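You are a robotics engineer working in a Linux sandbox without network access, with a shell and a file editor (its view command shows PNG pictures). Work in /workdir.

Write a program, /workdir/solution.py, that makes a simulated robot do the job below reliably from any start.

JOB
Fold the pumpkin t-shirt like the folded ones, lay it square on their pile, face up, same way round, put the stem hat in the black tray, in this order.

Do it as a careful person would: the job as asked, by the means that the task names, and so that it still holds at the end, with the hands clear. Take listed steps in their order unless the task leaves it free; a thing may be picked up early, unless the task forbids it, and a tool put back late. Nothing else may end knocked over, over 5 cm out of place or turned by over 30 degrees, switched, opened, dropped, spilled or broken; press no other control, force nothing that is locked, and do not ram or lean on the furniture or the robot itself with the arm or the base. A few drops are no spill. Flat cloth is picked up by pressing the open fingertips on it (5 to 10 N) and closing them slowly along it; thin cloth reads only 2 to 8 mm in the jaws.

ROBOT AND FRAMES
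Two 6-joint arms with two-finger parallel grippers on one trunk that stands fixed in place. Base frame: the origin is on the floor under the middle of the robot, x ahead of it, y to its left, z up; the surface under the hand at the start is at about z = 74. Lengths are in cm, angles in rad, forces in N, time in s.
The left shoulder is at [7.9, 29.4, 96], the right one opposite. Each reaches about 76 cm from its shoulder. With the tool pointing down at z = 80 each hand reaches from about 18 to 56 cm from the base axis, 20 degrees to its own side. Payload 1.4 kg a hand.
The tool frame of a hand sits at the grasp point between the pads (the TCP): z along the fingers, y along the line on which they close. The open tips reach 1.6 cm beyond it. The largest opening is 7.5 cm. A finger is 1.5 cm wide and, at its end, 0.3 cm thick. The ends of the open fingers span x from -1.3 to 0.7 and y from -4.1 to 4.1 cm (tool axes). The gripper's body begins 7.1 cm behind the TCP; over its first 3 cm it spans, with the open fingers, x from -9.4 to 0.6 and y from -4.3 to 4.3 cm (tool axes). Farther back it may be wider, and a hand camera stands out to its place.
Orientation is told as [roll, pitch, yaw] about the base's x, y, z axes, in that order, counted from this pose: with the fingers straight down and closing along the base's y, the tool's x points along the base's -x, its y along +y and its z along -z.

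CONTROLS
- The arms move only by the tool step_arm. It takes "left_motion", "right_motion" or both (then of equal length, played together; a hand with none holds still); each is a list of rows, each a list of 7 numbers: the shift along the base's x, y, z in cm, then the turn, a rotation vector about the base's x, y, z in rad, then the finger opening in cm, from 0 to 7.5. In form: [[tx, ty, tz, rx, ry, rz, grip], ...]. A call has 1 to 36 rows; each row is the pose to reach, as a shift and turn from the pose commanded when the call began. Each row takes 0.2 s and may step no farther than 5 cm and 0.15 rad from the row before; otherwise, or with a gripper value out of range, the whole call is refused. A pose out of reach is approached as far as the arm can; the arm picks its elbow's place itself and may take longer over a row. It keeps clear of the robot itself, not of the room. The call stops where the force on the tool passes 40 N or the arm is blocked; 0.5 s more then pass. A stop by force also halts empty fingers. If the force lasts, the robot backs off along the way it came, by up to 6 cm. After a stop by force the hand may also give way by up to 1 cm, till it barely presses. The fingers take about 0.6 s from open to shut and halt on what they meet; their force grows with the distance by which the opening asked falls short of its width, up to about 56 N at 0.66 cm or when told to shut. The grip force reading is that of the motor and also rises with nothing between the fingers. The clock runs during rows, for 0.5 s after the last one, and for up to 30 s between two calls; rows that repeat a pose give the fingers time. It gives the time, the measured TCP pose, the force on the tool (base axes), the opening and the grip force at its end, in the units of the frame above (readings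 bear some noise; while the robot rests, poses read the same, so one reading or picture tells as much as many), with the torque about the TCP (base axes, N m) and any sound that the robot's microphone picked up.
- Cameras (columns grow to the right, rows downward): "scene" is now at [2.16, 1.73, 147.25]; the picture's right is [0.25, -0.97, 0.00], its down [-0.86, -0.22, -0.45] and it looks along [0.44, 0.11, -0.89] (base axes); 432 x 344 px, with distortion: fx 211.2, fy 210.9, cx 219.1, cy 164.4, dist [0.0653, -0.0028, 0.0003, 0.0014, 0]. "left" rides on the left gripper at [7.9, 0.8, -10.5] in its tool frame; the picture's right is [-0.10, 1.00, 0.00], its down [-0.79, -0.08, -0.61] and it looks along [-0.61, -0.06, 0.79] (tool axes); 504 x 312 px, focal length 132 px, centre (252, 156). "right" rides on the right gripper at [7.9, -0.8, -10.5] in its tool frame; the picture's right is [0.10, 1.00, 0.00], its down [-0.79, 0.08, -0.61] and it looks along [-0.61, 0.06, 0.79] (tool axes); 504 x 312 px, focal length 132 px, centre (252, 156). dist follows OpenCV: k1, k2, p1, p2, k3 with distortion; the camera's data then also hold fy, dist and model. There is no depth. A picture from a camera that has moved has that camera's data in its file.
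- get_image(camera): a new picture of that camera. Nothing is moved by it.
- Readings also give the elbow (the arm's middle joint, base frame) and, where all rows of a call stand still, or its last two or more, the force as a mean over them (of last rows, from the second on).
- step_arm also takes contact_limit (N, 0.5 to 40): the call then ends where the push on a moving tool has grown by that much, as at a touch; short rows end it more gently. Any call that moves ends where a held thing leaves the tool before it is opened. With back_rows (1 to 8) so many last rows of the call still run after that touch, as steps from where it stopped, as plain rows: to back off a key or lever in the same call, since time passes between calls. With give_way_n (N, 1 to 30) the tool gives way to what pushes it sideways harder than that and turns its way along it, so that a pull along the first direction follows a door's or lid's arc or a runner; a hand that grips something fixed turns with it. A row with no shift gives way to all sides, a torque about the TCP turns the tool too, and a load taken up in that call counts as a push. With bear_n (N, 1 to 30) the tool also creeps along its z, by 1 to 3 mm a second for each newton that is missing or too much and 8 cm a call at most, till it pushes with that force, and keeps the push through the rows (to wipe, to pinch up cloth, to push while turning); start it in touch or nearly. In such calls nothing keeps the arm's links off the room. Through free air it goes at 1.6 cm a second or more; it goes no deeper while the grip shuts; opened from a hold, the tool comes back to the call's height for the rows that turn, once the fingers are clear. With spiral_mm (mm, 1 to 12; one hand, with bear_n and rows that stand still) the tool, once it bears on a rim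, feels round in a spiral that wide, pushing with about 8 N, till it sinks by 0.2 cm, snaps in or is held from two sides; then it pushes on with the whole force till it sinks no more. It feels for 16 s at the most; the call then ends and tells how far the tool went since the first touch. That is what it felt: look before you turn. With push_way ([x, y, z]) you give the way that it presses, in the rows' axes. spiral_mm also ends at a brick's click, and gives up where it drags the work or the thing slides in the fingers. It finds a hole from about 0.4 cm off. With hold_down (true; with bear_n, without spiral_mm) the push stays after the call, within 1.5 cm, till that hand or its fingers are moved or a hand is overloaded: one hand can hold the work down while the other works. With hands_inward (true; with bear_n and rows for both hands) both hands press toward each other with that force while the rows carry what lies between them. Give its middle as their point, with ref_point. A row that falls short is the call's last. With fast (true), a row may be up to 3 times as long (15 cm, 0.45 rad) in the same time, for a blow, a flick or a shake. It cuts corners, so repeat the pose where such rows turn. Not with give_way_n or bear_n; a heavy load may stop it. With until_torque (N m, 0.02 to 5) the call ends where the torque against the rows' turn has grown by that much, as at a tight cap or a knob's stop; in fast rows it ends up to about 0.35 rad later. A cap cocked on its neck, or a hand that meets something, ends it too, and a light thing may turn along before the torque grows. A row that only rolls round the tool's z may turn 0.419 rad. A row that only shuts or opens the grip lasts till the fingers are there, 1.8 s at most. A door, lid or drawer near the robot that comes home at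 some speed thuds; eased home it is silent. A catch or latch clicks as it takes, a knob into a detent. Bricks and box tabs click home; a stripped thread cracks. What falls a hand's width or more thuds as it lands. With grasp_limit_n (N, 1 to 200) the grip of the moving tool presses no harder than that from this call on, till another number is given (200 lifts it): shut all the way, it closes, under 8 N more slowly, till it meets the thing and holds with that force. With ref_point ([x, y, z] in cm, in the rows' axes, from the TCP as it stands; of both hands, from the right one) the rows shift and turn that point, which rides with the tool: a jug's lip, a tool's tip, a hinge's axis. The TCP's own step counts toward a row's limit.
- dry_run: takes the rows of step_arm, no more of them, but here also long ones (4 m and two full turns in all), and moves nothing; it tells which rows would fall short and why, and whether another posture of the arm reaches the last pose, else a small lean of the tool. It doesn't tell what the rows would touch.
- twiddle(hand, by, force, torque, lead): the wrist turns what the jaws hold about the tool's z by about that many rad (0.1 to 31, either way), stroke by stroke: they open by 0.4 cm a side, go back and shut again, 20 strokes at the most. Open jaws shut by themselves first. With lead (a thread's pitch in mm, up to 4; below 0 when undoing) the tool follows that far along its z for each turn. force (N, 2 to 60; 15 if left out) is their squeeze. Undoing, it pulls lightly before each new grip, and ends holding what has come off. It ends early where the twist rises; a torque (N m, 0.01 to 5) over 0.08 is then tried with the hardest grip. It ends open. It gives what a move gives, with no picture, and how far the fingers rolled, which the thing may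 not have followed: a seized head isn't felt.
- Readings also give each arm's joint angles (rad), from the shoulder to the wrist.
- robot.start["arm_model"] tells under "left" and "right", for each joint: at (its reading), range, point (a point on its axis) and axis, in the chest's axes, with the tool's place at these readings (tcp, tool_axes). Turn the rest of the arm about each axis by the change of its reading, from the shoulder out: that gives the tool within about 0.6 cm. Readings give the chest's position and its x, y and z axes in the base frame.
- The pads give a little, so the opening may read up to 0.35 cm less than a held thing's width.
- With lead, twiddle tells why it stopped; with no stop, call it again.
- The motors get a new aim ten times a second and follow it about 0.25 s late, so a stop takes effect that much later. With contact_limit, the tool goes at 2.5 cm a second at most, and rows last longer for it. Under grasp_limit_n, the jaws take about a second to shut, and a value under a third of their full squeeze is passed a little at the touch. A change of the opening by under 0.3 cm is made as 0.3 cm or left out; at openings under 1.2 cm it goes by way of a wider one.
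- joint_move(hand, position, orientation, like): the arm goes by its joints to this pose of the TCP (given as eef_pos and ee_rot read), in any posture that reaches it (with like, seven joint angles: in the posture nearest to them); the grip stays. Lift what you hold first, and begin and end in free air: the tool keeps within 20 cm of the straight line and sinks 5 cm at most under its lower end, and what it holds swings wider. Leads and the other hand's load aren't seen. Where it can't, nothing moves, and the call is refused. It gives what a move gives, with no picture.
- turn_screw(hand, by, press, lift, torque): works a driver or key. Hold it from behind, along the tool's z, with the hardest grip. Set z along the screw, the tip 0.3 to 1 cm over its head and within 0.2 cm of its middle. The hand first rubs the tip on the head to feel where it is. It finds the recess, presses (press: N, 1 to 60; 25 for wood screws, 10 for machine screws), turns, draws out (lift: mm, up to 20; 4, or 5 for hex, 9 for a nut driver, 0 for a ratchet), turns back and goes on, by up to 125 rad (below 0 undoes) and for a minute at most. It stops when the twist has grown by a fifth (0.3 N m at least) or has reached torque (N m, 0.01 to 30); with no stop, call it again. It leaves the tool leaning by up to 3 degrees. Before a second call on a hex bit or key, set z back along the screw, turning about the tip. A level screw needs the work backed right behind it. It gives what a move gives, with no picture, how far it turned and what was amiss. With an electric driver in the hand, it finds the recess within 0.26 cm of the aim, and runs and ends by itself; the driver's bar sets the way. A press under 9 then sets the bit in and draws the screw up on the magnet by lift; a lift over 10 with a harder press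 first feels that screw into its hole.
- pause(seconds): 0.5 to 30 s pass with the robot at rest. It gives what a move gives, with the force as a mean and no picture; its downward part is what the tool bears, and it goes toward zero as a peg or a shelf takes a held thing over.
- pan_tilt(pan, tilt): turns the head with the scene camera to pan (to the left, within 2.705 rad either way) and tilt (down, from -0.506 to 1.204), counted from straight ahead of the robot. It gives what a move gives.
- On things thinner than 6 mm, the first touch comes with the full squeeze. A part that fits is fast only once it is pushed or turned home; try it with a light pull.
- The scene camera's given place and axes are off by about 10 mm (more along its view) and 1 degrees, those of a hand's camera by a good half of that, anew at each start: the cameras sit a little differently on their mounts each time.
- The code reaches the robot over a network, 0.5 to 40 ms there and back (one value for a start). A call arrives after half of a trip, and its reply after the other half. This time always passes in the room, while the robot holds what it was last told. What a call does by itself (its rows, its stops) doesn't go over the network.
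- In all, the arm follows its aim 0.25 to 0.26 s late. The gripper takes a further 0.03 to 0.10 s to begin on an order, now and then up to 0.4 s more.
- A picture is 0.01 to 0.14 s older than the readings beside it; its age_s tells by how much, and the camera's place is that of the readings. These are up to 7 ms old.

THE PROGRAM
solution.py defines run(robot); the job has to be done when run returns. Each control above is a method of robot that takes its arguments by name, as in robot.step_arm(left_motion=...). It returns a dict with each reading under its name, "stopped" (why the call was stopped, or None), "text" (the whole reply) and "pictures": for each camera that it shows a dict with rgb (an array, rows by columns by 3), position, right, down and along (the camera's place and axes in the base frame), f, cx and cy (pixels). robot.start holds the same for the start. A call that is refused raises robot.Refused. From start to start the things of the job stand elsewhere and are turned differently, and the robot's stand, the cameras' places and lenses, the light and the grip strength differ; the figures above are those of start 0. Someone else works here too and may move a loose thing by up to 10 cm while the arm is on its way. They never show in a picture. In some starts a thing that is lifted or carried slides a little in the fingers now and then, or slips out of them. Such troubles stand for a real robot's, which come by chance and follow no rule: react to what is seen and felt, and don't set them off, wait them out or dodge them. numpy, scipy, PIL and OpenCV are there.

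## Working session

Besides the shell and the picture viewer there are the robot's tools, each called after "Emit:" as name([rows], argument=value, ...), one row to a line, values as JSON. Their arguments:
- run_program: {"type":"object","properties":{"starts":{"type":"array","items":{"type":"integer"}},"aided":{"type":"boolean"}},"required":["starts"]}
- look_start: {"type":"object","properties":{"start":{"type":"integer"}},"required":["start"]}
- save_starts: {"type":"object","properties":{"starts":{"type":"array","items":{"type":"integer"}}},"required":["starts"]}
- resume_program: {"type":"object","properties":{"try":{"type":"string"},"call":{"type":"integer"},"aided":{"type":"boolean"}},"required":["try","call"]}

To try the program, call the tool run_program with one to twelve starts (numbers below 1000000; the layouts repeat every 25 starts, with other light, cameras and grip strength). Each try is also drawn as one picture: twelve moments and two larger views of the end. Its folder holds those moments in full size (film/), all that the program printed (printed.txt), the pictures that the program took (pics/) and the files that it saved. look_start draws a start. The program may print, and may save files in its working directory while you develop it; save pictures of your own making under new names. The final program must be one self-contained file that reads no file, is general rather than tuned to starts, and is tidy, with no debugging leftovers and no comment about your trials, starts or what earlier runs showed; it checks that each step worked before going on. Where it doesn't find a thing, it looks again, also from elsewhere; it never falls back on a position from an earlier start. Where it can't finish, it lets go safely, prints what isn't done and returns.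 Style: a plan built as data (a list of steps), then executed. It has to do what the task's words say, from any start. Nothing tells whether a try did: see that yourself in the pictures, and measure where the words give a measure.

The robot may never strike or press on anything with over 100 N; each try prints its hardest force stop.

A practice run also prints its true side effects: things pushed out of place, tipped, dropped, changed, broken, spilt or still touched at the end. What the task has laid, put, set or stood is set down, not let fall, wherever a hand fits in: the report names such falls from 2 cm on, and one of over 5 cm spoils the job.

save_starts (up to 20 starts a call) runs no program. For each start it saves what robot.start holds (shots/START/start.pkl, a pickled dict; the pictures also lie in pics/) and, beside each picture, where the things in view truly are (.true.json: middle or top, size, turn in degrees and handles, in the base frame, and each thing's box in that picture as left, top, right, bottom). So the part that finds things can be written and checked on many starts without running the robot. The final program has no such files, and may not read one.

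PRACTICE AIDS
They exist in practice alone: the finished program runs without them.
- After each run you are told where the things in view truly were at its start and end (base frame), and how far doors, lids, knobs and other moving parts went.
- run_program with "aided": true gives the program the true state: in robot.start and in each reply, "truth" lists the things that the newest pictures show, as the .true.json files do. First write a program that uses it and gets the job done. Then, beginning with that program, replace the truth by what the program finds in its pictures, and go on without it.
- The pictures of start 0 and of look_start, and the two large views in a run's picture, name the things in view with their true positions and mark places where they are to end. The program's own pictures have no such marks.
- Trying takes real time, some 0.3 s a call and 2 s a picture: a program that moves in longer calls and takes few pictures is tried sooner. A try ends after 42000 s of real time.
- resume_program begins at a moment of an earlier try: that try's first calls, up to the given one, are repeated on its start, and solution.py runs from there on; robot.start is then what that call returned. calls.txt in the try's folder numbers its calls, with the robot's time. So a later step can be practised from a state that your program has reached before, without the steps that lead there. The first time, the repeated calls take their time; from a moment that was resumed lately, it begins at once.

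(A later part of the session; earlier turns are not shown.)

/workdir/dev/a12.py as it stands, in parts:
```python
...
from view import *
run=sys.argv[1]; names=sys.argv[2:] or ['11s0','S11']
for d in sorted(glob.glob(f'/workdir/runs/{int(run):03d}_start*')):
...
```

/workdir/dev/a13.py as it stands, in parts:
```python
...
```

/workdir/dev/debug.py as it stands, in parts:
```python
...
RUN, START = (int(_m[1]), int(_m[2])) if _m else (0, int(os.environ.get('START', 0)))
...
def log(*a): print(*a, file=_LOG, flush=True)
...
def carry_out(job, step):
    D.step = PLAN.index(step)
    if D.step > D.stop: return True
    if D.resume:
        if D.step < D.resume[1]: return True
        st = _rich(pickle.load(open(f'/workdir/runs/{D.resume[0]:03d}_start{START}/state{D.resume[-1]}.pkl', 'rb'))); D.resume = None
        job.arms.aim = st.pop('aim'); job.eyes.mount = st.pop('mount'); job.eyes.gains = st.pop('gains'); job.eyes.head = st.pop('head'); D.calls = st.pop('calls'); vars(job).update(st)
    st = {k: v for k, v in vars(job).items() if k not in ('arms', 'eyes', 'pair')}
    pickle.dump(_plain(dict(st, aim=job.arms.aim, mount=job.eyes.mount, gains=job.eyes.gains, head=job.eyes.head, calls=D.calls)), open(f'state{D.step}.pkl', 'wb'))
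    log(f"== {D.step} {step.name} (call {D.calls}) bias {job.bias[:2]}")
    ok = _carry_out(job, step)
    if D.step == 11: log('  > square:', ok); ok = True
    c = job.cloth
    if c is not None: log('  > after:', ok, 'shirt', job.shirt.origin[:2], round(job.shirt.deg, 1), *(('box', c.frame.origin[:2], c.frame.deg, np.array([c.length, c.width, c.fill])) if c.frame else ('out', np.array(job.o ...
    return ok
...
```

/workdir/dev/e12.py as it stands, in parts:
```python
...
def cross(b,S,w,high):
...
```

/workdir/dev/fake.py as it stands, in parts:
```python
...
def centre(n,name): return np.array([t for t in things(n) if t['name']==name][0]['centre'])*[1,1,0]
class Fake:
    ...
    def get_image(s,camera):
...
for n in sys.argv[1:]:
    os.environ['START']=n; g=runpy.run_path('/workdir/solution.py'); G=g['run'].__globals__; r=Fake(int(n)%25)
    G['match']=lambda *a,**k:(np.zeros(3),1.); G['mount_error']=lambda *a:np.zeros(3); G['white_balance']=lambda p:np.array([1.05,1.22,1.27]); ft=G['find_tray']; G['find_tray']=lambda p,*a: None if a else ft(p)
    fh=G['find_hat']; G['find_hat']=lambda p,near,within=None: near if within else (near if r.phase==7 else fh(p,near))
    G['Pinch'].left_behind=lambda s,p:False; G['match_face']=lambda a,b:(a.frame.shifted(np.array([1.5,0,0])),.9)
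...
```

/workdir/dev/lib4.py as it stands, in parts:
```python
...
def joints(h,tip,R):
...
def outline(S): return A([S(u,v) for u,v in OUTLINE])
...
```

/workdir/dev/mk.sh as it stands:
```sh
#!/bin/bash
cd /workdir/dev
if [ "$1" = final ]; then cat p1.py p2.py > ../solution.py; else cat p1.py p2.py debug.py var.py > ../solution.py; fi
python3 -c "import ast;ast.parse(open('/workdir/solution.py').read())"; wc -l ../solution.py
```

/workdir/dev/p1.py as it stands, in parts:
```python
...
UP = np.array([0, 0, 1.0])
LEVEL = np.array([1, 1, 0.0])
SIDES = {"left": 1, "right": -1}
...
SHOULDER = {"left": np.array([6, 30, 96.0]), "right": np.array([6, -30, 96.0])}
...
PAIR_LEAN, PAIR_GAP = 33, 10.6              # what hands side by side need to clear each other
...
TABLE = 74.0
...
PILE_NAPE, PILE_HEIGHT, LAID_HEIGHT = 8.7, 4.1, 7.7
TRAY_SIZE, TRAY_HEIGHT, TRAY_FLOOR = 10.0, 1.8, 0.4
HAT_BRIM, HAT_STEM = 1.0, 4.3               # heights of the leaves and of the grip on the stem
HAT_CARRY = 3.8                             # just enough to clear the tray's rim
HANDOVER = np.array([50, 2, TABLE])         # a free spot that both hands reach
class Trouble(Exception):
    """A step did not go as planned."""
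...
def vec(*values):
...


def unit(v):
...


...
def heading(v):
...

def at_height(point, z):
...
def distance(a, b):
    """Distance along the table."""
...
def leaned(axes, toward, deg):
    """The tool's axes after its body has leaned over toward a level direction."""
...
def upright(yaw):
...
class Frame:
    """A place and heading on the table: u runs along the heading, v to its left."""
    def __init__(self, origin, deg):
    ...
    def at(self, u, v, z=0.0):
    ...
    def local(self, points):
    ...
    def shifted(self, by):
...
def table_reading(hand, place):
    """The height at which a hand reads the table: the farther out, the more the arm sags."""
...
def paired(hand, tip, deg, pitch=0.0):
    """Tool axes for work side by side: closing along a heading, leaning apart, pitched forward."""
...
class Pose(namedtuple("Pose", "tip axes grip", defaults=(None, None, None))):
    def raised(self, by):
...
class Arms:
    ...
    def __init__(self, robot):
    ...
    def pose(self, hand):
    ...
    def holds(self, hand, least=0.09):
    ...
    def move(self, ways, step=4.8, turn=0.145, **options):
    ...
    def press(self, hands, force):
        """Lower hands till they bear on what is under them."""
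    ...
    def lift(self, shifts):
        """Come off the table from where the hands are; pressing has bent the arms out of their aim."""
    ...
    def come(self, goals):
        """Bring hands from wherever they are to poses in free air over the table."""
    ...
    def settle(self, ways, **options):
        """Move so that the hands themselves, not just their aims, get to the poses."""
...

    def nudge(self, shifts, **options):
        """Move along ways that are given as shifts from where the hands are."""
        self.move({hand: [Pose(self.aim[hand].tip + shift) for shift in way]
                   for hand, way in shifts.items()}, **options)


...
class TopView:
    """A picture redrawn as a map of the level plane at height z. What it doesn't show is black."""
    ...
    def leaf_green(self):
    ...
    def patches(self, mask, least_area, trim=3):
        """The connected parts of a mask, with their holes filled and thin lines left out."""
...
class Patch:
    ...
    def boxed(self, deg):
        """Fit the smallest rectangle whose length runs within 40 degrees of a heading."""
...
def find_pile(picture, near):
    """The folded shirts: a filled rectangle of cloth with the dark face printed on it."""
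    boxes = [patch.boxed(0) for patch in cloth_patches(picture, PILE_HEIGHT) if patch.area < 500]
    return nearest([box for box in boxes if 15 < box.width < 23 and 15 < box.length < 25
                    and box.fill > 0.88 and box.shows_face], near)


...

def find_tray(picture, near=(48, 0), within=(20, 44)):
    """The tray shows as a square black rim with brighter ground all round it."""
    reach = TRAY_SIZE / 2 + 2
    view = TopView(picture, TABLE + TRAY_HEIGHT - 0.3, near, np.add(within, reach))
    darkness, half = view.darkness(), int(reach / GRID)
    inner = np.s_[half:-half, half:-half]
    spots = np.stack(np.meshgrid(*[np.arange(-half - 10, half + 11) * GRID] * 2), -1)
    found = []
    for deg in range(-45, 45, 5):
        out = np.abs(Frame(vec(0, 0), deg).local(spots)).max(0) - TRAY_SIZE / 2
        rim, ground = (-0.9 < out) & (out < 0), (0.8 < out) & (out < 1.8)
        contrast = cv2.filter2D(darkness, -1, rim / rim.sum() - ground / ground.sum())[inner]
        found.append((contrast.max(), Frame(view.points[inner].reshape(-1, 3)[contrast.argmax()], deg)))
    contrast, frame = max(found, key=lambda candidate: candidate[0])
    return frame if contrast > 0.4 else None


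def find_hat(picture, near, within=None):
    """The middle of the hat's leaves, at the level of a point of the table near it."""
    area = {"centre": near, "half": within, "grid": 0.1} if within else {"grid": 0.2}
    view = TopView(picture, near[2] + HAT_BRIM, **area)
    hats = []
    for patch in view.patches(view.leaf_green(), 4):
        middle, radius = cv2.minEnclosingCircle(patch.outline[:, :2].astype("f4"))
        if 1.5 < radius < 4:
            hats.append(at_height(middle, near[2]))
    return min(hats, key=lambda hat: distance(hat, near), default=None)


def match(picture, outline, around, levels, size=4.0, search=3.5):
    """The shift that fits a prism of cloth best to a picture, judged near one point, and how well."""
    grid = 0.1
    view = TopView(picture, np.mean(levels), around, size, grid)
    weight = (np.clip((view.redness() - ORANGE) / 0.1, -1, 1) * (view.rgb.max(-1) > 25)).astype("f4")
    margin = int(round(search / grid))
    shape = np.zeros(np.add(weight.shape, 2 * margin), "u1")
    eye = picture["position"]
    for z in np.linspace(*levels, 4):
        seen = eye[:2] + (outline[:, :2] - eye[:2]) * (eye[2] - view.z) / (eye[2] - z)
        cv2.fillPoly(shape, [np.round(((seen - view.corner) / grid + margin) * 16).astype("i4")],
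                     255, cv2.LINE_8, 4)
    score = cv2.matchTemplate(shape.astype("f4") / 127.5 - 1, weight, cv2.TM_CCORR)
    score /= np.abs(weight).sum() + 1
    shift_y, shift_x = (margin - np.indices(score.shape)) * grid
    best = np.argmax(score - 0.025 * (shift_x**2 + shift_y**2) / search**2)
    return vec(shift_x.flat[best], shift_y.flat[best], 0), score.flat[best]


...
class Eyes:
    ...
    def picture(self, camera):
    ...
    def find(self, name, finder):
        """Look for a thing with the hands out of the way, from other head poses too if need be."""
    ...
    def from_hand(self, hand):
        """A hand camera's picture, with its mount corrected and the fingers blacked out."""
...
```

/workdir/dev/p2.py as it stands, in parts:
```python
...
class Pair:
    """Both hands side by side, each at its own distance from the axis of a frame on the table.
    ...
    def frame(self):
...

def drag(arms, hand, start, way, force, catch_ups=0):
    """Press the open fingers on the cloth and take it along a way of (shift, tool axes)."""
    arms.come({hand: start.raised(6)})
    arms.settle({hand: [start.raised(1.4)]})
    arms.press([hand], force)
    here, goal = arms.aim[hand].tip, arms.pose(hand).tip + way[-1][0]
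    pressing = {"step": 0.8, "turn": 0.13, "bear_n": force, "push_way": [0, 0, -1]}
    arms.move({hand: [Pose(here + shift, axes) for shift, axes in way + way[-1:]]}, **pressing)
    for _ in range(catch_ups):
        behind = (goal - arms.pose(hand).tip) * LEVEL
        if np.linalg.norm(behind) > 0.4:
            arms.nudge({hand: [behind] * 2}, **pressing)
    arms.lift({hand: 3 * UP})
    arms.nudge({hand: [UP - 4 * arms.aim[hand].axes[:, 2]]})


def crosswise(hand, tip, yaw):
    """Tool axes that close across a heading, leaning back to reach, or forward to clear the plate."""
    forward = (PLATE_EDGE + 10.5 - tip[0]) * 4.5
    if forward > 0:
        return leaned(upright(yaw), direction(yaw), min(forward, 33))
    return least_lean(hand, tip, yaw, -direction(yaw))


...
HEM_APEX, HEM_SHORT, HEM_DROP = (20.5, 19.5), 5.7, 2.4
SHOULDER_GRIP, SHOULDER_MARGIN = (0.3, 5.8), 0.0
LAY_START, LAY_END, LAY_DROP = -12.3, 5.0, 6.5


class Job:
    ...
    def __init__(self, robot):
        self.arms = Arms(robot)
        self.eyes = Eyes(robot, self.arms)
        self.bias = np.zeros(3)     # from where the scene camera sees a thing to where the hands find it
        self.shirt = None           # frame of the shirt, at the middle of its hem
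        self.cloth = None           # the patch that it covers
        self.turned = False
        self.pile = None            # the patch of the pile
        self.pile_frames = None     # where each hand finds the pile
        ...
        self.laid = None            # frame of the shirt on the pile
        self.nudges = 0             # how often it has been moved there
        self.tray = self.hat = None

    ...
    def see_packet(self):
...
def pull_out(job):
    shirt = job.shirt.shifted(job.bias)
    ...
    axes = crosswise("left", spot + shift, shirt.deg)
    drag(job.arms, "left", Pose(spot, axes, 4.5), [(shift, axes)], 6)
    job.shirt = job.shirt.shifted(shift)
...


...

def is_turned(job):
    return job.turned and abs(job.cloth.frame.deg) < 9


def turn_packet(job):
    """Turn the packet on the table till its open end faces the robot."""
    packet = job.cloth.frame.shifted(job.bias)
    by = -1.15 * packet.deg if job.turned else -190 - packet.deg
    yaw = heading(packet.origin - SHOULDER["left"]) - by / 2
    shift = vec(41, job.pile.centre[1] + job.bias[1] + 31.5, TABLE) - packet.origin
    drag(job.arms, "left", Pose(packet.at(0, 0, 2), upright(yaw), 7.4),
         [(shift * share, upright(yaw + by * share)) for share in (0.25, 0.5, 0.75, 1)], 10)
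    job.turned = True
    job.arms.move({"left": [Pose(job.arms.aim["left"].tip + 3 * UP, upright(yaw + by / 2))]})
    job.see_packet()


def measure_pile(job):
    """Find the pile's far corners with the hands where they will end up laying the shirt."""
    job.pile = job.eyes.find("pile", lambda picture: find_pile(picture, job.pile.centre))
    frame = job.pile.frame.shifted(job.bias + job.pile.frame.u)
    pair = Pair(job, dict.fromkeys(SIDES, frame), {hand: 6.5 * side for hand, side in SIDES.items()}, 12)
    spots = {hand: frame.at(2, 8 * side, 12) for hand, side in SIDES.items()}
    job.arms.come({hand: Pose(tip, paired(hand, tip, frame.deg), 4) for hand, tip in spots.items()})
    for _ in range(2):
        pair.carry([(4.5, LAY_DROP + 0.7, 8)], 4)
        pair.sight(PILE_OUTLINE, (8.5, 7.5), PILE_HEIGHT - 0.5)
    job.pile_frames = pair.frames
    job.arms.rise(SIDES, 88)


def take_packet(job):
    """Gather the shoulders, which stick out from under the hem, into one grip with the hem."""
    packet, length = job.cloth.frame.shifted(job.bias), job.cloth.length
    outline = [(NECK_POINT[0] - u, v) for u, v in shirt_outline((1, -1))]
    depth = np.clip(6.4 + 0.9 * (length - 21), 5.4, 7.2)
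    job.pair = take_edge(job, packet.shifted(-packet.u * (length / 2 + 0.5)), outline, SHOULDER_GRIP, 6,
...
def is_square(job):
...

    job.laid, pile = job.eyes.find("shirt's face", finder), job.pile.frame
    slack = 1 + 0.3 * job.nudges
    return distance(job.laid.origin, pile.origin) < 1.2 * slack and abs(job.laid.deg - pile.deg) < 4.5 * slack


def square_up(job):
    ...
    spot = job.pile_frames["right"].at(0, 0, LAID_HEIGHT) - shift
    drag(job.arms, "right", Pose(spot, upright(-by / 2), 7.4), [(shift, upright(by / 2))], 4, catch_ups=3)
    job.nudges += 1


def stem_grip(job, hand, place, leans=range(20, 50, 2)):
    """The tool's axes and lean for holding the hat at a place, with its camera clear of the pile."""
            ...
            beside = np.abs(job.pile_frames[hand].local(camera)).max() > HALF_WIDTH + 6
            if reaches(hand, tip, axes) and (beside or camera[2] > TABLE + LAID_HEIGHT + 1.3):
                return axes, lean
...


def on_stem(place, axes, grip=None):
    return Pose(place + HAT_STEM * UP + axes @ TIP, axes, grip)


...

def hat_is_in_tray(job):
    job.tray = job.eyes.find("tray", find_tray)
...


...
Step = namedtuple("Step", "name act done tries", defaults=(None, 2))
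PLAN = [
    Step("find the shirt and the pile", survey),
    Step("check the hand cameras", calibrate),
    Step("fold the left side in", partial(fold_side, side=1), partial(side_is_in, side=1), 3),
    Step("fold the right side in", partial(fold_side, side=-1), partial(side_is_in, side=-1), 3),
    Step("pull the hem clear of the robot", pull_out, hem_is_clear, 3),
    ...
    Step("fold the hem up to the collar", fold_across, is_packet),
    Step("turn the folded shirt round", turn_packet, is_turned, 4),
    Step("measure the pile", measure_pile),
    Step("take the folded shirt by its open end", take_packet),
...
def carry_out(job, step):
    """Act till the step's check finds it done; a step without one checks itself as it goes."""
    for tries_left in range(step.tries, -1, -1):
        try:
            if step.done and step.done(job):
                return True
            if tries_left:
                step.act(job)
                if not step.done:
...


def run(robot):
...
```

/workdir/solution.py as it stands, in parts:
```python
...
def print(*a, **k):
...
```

```bash
cd /workdir/dev; python3 - <<'E'
p1=open('p1.py').read(); p2=open('p2.py').read()
def rep(s,a,b):
    assert s.count(a)==1,(s.count(a),a); return s.replace(a,b)
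p1=rep(p1,'''HAT_BRIM, HAT_STEM = 1.0, 4.3               # heights of the leaves and of the grip on the stem
''','''HAT_WIDTH, HAT_BRIM = 4.45, 1.2             # how wide its leaves are, and how high they stand
STEM_GRIP = (0.4, 3.0)                      # how far beyond its axis and how high the tips take the stem
''')
p1=rep(p1,'''    def nudge(self, shifts, **options):''','''    def arrive(self, hand, pose):
        """Work a hand closely up to a pose against the friction of its joints."""
        for _ in range(5):
            self.settle({hand: [pose] * 3})
            tip = self.pose(hand).tip
            if distance(tip, pose.tip) < 0.25 and abs(tip[2] - pose.tip[2]) < 0.5:
                return

    def nudge(self, shifts, **options):''')
p1=rep(p1,'def find_tray(picture, near=(48, 0), within=(20, 44)):','def find_tray(picture, near=(48, 0, TABLE), within=(20, 44)):')
p1=rep(p1,'TopView(picture, TABLE + TRAY_HEIGHT - 0.3, near,','TopView(picture, near[2] + TRAY_HEIGHT - 0.3, near,')
a=p1.index('def find_hat'); b=p1.index('def match(picture')
p1=p1[:a]+'''def find_hat(picture, near, close=False):
    """The middle of the hat's foot. From close by, the width of its leaves tells how far off it is."""
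    area = {"centre": near, "half": 14, "grid": 0.1} if close else {"grid": 0.2}
    view, eye = TopView(picture, near[2] + HAT_BRIM, **area), picture["position"]
    hats = []
    for patch in view.patches(view.leaf_green(), 4):
        middle, radius = cv2.minEnclosingCircle(patch.outline[:, :2].astype("f4"))
        ray = at_height(middle, view.z) - eye
        width = np.ptp(patch.outline @ unit(np.cross(UP, ray)))
        if 1.5 < radius < 4:
            scale = HAT_WIDTH / width if close and abs(width - HAT_WIDTH) < 0.9 else 1
            hats.append(eye + scale * ray - HAT_BRIM * UP)
    return min(hats, key=lambda hat: distance(hat, near), default=None)


'''+p1[b:]

a=p2.index('def drag('); b=p2.index('def crosswise')
p2=p2[:a]+'''def drag(arms, starts, ways, force, catch_ups=0):
    """Press the open fingers on the cloth and take it along ways of (shift, tool axes)."""
    arms.come({hand: start.raised(6) for hand, start in starts.items()})
    arms.settle({hand: [start.raised(1.4)] for hand, start in starts.items()})
    arms.press(list(starts), force)
    goals = {hand: arms.pose(hand).tip + way[-1][0] for hand, way in ways.items()}
    pressing = {"step": 0.8, "turn": 0.13, "bear_n": force, "push_way": [0, 0, -1]}
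    arms.move({hand: [Pose(arms.aim[hand].tip + shift, axes) for shift, axes in way + way[-1:]]
               for hand, way in ways.items()}, **pressing)
    for _ in range(catch_ups):
        behind = {hand: [(goal - arms.pose(hand).tip) * LEVEL] * 2 for hand, goal in goals.items()}
        if np.linalg.norm(list(behind.values()), axis=-1).max() > 0.4:
            arms.nudge(behind, **pressing)
    arms.lift(dict.fromkeys(starts, 3 * UP))
    arms.nudge({hand: [UP - 4 * arms.aim[hand].axes[:, 2]] for hand in starts})


'''+p2[b:]
p2=rep(p2,'drag(job.arms, "left", Pose(spot, axes, 4.5), [(shift, axes)], 6)','drag(job.arms, {"left": Pose(spot, axes, 4.5)}, {"left": [(shift, axes)]}, 6)')
p2=rep(p2,'patch.boxed(0)\n\n        self.cloth','patch.boxed(20)\n\n        self.cloth')
p2=rep(p2,'''        self.nudges = 0             # how often it has been moved there
''','')
p2=rep(p2,'''        self.bias = np.zeros(3) ''','''        self.attempts = 0           # at the present step
        self.bias = np.zeros(3) ''')
a=p2.index('def is_turned('); b=p2.index('def measure_pile')
p2=p2[:a]+'''def is_turned(job):
    """The end with the sloping shoulders, which is the less filled one, faces the robot."""
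    u, _ = job.cloth.frame.local(job.cloth.points)
    return job.turned and np.sum(u < u.min() + 2) < 1.2 * np.sum(u > u.max() - 2)


def turn_packet(job):
    """Press on the packet's middle and turn it on the table; it stays a little behind the hand."""
    packet = job.cloth.frame.shifted(job.bias)
    by = -TURN - packet.deg
    yaw = heading(packet.origin - SHOULDER["left"]) - by / 2
    shift = vec(41, job.pile.centre[1] + job.bias[1] + 31.5, TABLE) - packet.origin
    way = [(shift * share, upright(yaw + by * share)) for share in (0.25, 0.5, 0.75, 1)]
    drag(job.arms, {"left": Pose(packet.at(0, 0, 2), upright(yaw), 7.4)}, {"left": way}, 10)
    job.turned = True
    job.arms.move({"left": [Pose(job.arms.aim["left"].tip + 3 * UP, upright(yaw + by / 2))]})
    job.see_packet()


def is_straight(job):
    return abs(job.cloth.frame.deg) < 10 + 4 * job.attempts


def straighten_packet(job):
    """Press on either side of the packet's middle and move the hands opposite ways."""
    packet, starts, ways = job.cloth.frame.shifted(job.bias), {}, {}
    first, last = (Frame(packet.origin, share * packet.deg) for share in (0.5, -0.5))
    for hand, side in SIDES.items():
        tip, end = (frame.at(0, side * (PAIR_GAP / 2 + 0.3), 2) for frame in (first, last))
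        starts[hand] = Pose(tip, paired(hand, tip, first.deg), 2)
        ways[hand] = [(end - tip, paired(hand, end, last.deg))]
    drag(job.arms, starts, ways, 5, catch_ups=2)
    job.see_packet()


'''+p2[b:]
p2=rep(p2,'''    job.laid, pile = job.eyes.find("shirt's face", finder), job.pile.frame
    slack = 1 + 0.3 * job.nudges
    return distance(job.laid.origin, pile.origin) < 1.2 * slack and abs(job.laid.deg - pile.deg) < 4.5 * slack
''','''    face = job.eyes.find("shirt's face", finder)
    job.laid, pile, slack = face.shifted(-FACE_PLACE * face.u), job.pile.frame, 1 + 0.3 * job.attempts
    return distance(job.laid.origin, pile.origin) < 1.1 * slack and abs(job.laid.deg - pile.deg) < 4.5 * slack
''')
p2=rep(p2,'''    drag(job.arms, "right", Pose(spot, upright(-by / 2), 7.4), [(shift, upright(by / 2))], 4, catch_ups=3)
    job.nudges += 1
''','''    drag(job.arms, {"right": Pose(spot, upright(-by / 2), 7.4)}, {"right": [(shift, upright(by / 2))]}, 4,
         catch_ups=3)
''')
p2=rep(p2,'''SHOULDER_GRIP, SHOULDER_MARGIN = (0.3, 5.8), 0.0
LAY_START, LAY_END, LAY_DROP = -12.3, 5.0, 6.5
''','''TURN = 190
SHOULDER_GRIP, SHOULDER_MARGIN = (0.3, 5.8), 0.3
LAY_START, LAY_END, LAY_DROP = -12.3, 4.6, 6.5
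FACE_PLACE = -0.5                           # of the print, beyond the pile's, when their edges match best
''')
p2=rep(p2,'camera[2] > TABLE + LAID_HEIGHT + 1.3','camera[2] > place[2] + LAID_HEIGHT + 1.3')
a=p2.index('def on_stem('); b=p2.index('def hat_is_in_tray')
p2=p2[:a]+'''def on_stem(place, axes, grip=None, onward=0.0):
    beyond, height = STEM_GRIP
    return Pose(place + (beyond + onward) * unit(axes[:, 2] * LEVEL) + height * UP, axes, grip)


def hover_over_hat(job, hand):
    """Close in on the hat by the hand's camera, following it if it has been moved."""
    hat = job.hat + job.bias
    axes, lean = stem_grip(job, hand, hat)
    job.arms.come({hand: on_stem(hat, axes, 7).raised(12)})
    for height in (12, 4.5, 4.5, 4.5, 4.5):
        job.arms.settle({hand: [on_stem(hat, axes).raised(height)] * 2})
        seen = find_hat(job.eyes.from_hand(hand), hat, close=True)
        if seen is None:
            raise Trouble("the hat is not where it was seen")
        moved, hat = distance(seen, hat), seen
        if height < 12 and moved < 0.8:
            break
        if moved > 2.5:
            axes, lean = stem_grip(job, hand, hat)
            if axes is None:
                raise Trouble(f"the hat is out of the {hand} hand's reach")
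    return hat, axes, lean


def take_hat(job, hand, hat, axes):
    """Take the hat by its stem. Gives how much higher than planned the fingers hold it."""
    arms = job.arms
    arms.settle({hand: [on_stem(hat, axes, 5.5).raised(1.5)]})
    for onward in (0, 0.6, -0.6):
        grip = on_stem(hat, axes, 5.5, onward)
        arms.arrive(hand, grip)
        arms.move({hand: [Pose(grip=0)]}, grasp_limit_n=15)
        higher = arms.pose(hand).tip[2] - grip.tip[2]
        arms.nudge({hand: [HAT_CARRY * UP]}, step=1.5)
        if arms.holds(hand, 0.5):
            return higher
        arms.move({hand: [Pose(grip=5.5)] * 3})
    raise Trouble("the fingers missed the hat")


def move_hat(job):
    """Set the hat in the tray or, with the left hand, down where the right one reaches it."""
    arms = job.arms
    hand = next((hand for hand in ("right", "left") if stem_grip(job, hand, job.hat + job.bias)[1]), None)
    if hand is None:
        raise Trouble("the hat is out of reach")
    hat, axes, lean = hover_over_hat(job, hand)
    place, floor = (job.tray.origin + job.bias, TRAY_FLOOR) if hand == "right" else (HANDOVER, 0)
    place = at_height(place, hat[2] + table_reading(hand, place) - table_reading(hand, hat))
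    end_axes, _ = stem_grip(job, hand, place, [lean])
    if end_axes is None:
        raise Trouble("the tray is out of reach")
    down = floor + take_hat(job, hand, hat, axes)
    for within in (12, 3):
        arms.settle({hand: [on_stem(place, end_axes).raised(down + HAT_CARRY)]}, step=2, turn=0.1)
        tray = hand == "right" and find_tray(job.eyes.from_hand(hand), place, within)
        if tray:
            place = at_height(tray.origin, place[2])
    if not arms.holds(hand, 0.5):
        raise Trouble("the hat slipped out of the fingers")
    arms.settle({hand: [on_stem(place, end_axes).raised(down + 2)]}, step=2)
    arms.settle({hand: [on_stem(place, end_axes).raised(down - 0.2)] * 2}, step=0.7)
    arms.move({hand: [Pose(grip=5)] * 3}, grasp_limit_n=200)
    arms.nudge({hand: [4 * UP, 13 * UP]})


'''+p2[b:]
p2=rep(p2,'''turn_packet, is_turned, 4),
''','''turn_packet, is_turned),
    Step("set it straight", straighten_packet, is_straight, 3),
''')
p2=rep(p2,'''    for tries_left in range(step.tries, -1, -1):
        try:
            if step.done and step.done(job):
                return True
            if tries_left:
''','''    for attempts in range(step.tries + 1):
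        job.attempts = attempts
        try:
            if step.done and step.done(job):
                return True
            if attempts < step.tries:
''')
open('p1.py','w').write(p1); open('p2.py','w').write(p2)
E
sed -i 's/within=None: near if within else/close=False: near if close else/' fake.py
sed -i 's/if D.step == 11: log/if D.step == 12: log/' debug.py
cat > var.py <<'E'
_i = START % 25
_r = _i % 3
LAY_END = (4.6, 3.8, 3.0)[_r]
if _i % 2 == 0: TURN = (170, 155)[_i // 2 % 2]
log('  > variant release', _r, 'turn', TURN)
_let_fall = Pair.let_fall
def let_fall(self, stroke):
    if stroke < 5 or _r == 0: return _let_fall(self, stroke)
    arms, dip = self.arms, (0, 0.3, 0.8)[_r]
    arms.robot.get_image(camera='left')
    way = [(0.3, 0, 1.5, 0), (0.8, -dip / 3, 2.5, 2), (2, -dip, 2.5, 8), (7, -dip, 2.5, 18), (7.5, 2, 2.5, 18)]
    paths = {hand: [Pose(arms.aim[hand].tip + on * self.frame.u + up * UP, leaned(arms.aim[hand].axes, -self.frame.u, back), grip) for on, up, grip, back in way] for hand in SIDES}
    arms.move({h: p[:4] for h, p in paths.items()}, step=1.5)
    arms.move({h: [p[4], Pose(p[4].tip - 4 * p[4].axes[:, 2])] for h, p in paths.items()}, step=1.5)
    arms.nudge({hand: [6 * side * self.frame.v + 3 * UP - 3 * self.frame.u] for hand, side in SIDES.items()})
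Pair.let_fall = let_fall
E
./mk.sh; python3 fake.py 8 10; tail -32 /tmp/f/log.txt | cut -c1-160; grep -A12 "== 8" /tmp/f/log.txt | cut -c1-160
```

```text
1384 ../solution.py
8 t 237
10 t 235
175 pic 13r0
176 [221] hover_over_hat r[62.4 -9.2 81.5][0 -32 20] F[0 0 0] o7.0/0 
  !! 
177 pic 13r1
178 [221] take_hat r[62.4 -9.2 78.5][0 -32 20] F[0 0 0] o5.5/0 
  !! 
179 [222] arrive r[62.4 -9.2 77. ][0 -32 20] F[0 0 0] o5.5/0 
  !! 
180 [223] take_hat r[62.4 -9.2 77. ][0 -32 20] F[0 0 0] o0.8/0 
  !! 
181 [224] take_hat r[62.4 -9.2 80.8][0 -32 20] F[0 0 0] o0.8/0 
  !! 
182 [227] move_hat r[48.3 -25. 80.6][0 -32 46] F[0 0 0] o0.8/0 
  !! 
183 pic 13r2
184 [228] move_hat r[48.3 -25. 80.6][0 -32 46] F[0 0 0] o0.8/0 
  !! 
185 pic 13r3
186 [228] move_hat r[48.3 -25. 78.8][0 -32 46] F[0 0 0] o0.8/0 
  !! 
187 [230] move_hat r[48.3 -25. 76.6][0 -32 46] F[0 0 0] o0.8/0 
  !! 
188 [231] move_hat r[48.3 -25. 76.6][0 -32 46] F[0 0 0] o5.0/0 
  !! 
189 [232] move_hat r[48.3 -25. 89.6][0 -32 46] F[0 0 0] o5.0/0 
  !! 
190 [235] park r[24. -45. 97.3][-3 -16 -30] F[0 0 0] o4.0/0 
  !! 
191 pic 13s2
  > find_tray [ 46.75 -25.75]
192 pic 13s3
  > after: True shirt [26.12 14.52] -0.2 box [37.75  6.88] 0.0 [18.23 16.93  0.99]
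== 8 set it straight (call 95) bias [1.3 0.5]
  > after: True shirt [26.12 14.52] -0.2 box [37.75  6.88] 0.0 [18.23 16.93  0.99]
== 9 measure the pile (call 95) bias [1.3 0.5]
96 pic 9s0
97 [121] come l[30.7 -12. 85.3][0 -33 -86] F[-1 0 0] o4.0/0 r[31.8 -28. 85.3][0 -33 94] F[0 0 0] o4.0/0 
  !! 
98 [122] carry l[33.3 -14.3 82.1][-10 -33 -81] F[-1 0 0] o4.0/0 r[34.2 -26.3 81.5][10 -33 89] F[0 0 0] o4.0/0 
  !! 
99 pic 9l0
100 pic 9r0
101 [123] carry l[33.3 -14.3 82.1][-10 -33 -81] F[-1 0 0] o4.0/0 r[34.2 -26.3 81.5][10 -33 89] F[0 0 0] o4.0/0 
  !! 
102 pic 9l1
```

```bash
cd /workdir/dev; sed -i "s/'11s0','S11'/'12s0','S12'/" a12.py; sed -i "s/S11/S12/g" fin.py; sed -i "s/10l/11l/g" a13.py; cp p1.py old_p1_29.py; cp p2.py old_p2_29.py; cp var.py old_var_29.py
python3 - <<'E'
# the two-handed straightening on the ideal robot
import subprocess
s=open('/workdir/solution.py').read()
open('/workdir/solution.py','w').write(s.replace("< 10 + 4 * job.attempts","< 10 and job.attempts or job.cloth.frame.__init__(job.cloth.frame.origin, 35)"))
print(subprocess.run('python3 fake.py 8 10; grep -A22 "== 8" /tmp/f/log.txt | grep -v "!!" | cut -c1-160',shell=True,capture_output=True,text=True).stdout)
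open('/workdir/solution.py','w').write(s)
E
./mk.sh
```

```text
8 t 259
10 t 257
== 8 set it straight (call 95) bias [1.3 0.5]
96 [121] come l[37.4 12.7 81.3][0 -33 -73] F[-1 0 0] o2.0/0 r[40.7 2. 81.3][0 -33 107] F[0 0 0] o2.0/0 
97 [121] drag l[37.4 12.7 77.4][0 -33 -73] F[-1 0 0] o2.0/0 r[40.7 2. 77.4][0 -33 107] F[0 0 0] o2.0/0 
98 [124] press l[37.4 12.7 74.5][0 -33 -73] F[-1 0 0] o2.0/0 r[40.7 2. 74.5][0 -33 107] F[0 0 0] o2.0/0 
99 [126] press l[37.4 12.7 74.5][0 -33 -73] F[-1 0 0] o2.0/0 r[40.7 2. 74.5][0 -33 107] F[0 0 0] o2.0/0 
100 [128] press l[37.4 12.7 74.5][0 -33 -73] F[-1 0 0] o2.0/0 r[40.7 2. 74.5][0 -33 107] F[0 0 0] o2.0/0 
101 [129] drag l[40.7 12.7 74.5][0 -33 -108] F[-1 0 0] o2.0/0 r[37.4 2. 74.5][0 -33 72] F[0 0 0] o2.0/0 
102 [130] lift l[40.7 12.7 79.6][0 -33 -108] F[-1 0 0] o2.0/0 r[37.4 2. 80. ][0 -33 72] F[0 0 0] o2.0/0 
103 [131] drag l[41.4 14.8 83.9][0 -33 -108] F[-1 0 0] o2.0/0 r[36.7 -0. 84.4][0 -33 72] F[0 0 0] o2.0/0 
104 [132] rise l[41.4 14.8 87.4][0 -33 -108] F[-1 0 0] o2.0/0 r[36.7 -0. 87.8][0 -33 72] F[0 0 0] o2.0/0 
105 [138] park l[24. 50. 99.4][0 -17 45] F[-1 0 0] o4.0/0 r[24. -45. 99.8][-3 -16 -30] F[0 0 0] o4.0/0 
106 pic 8s0
  > after: True shirt [26.12 14.52] -0.2 box [37.75  6.88] 0.0 [18.23 16.93  0.99]

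1384 ../solution.py
```

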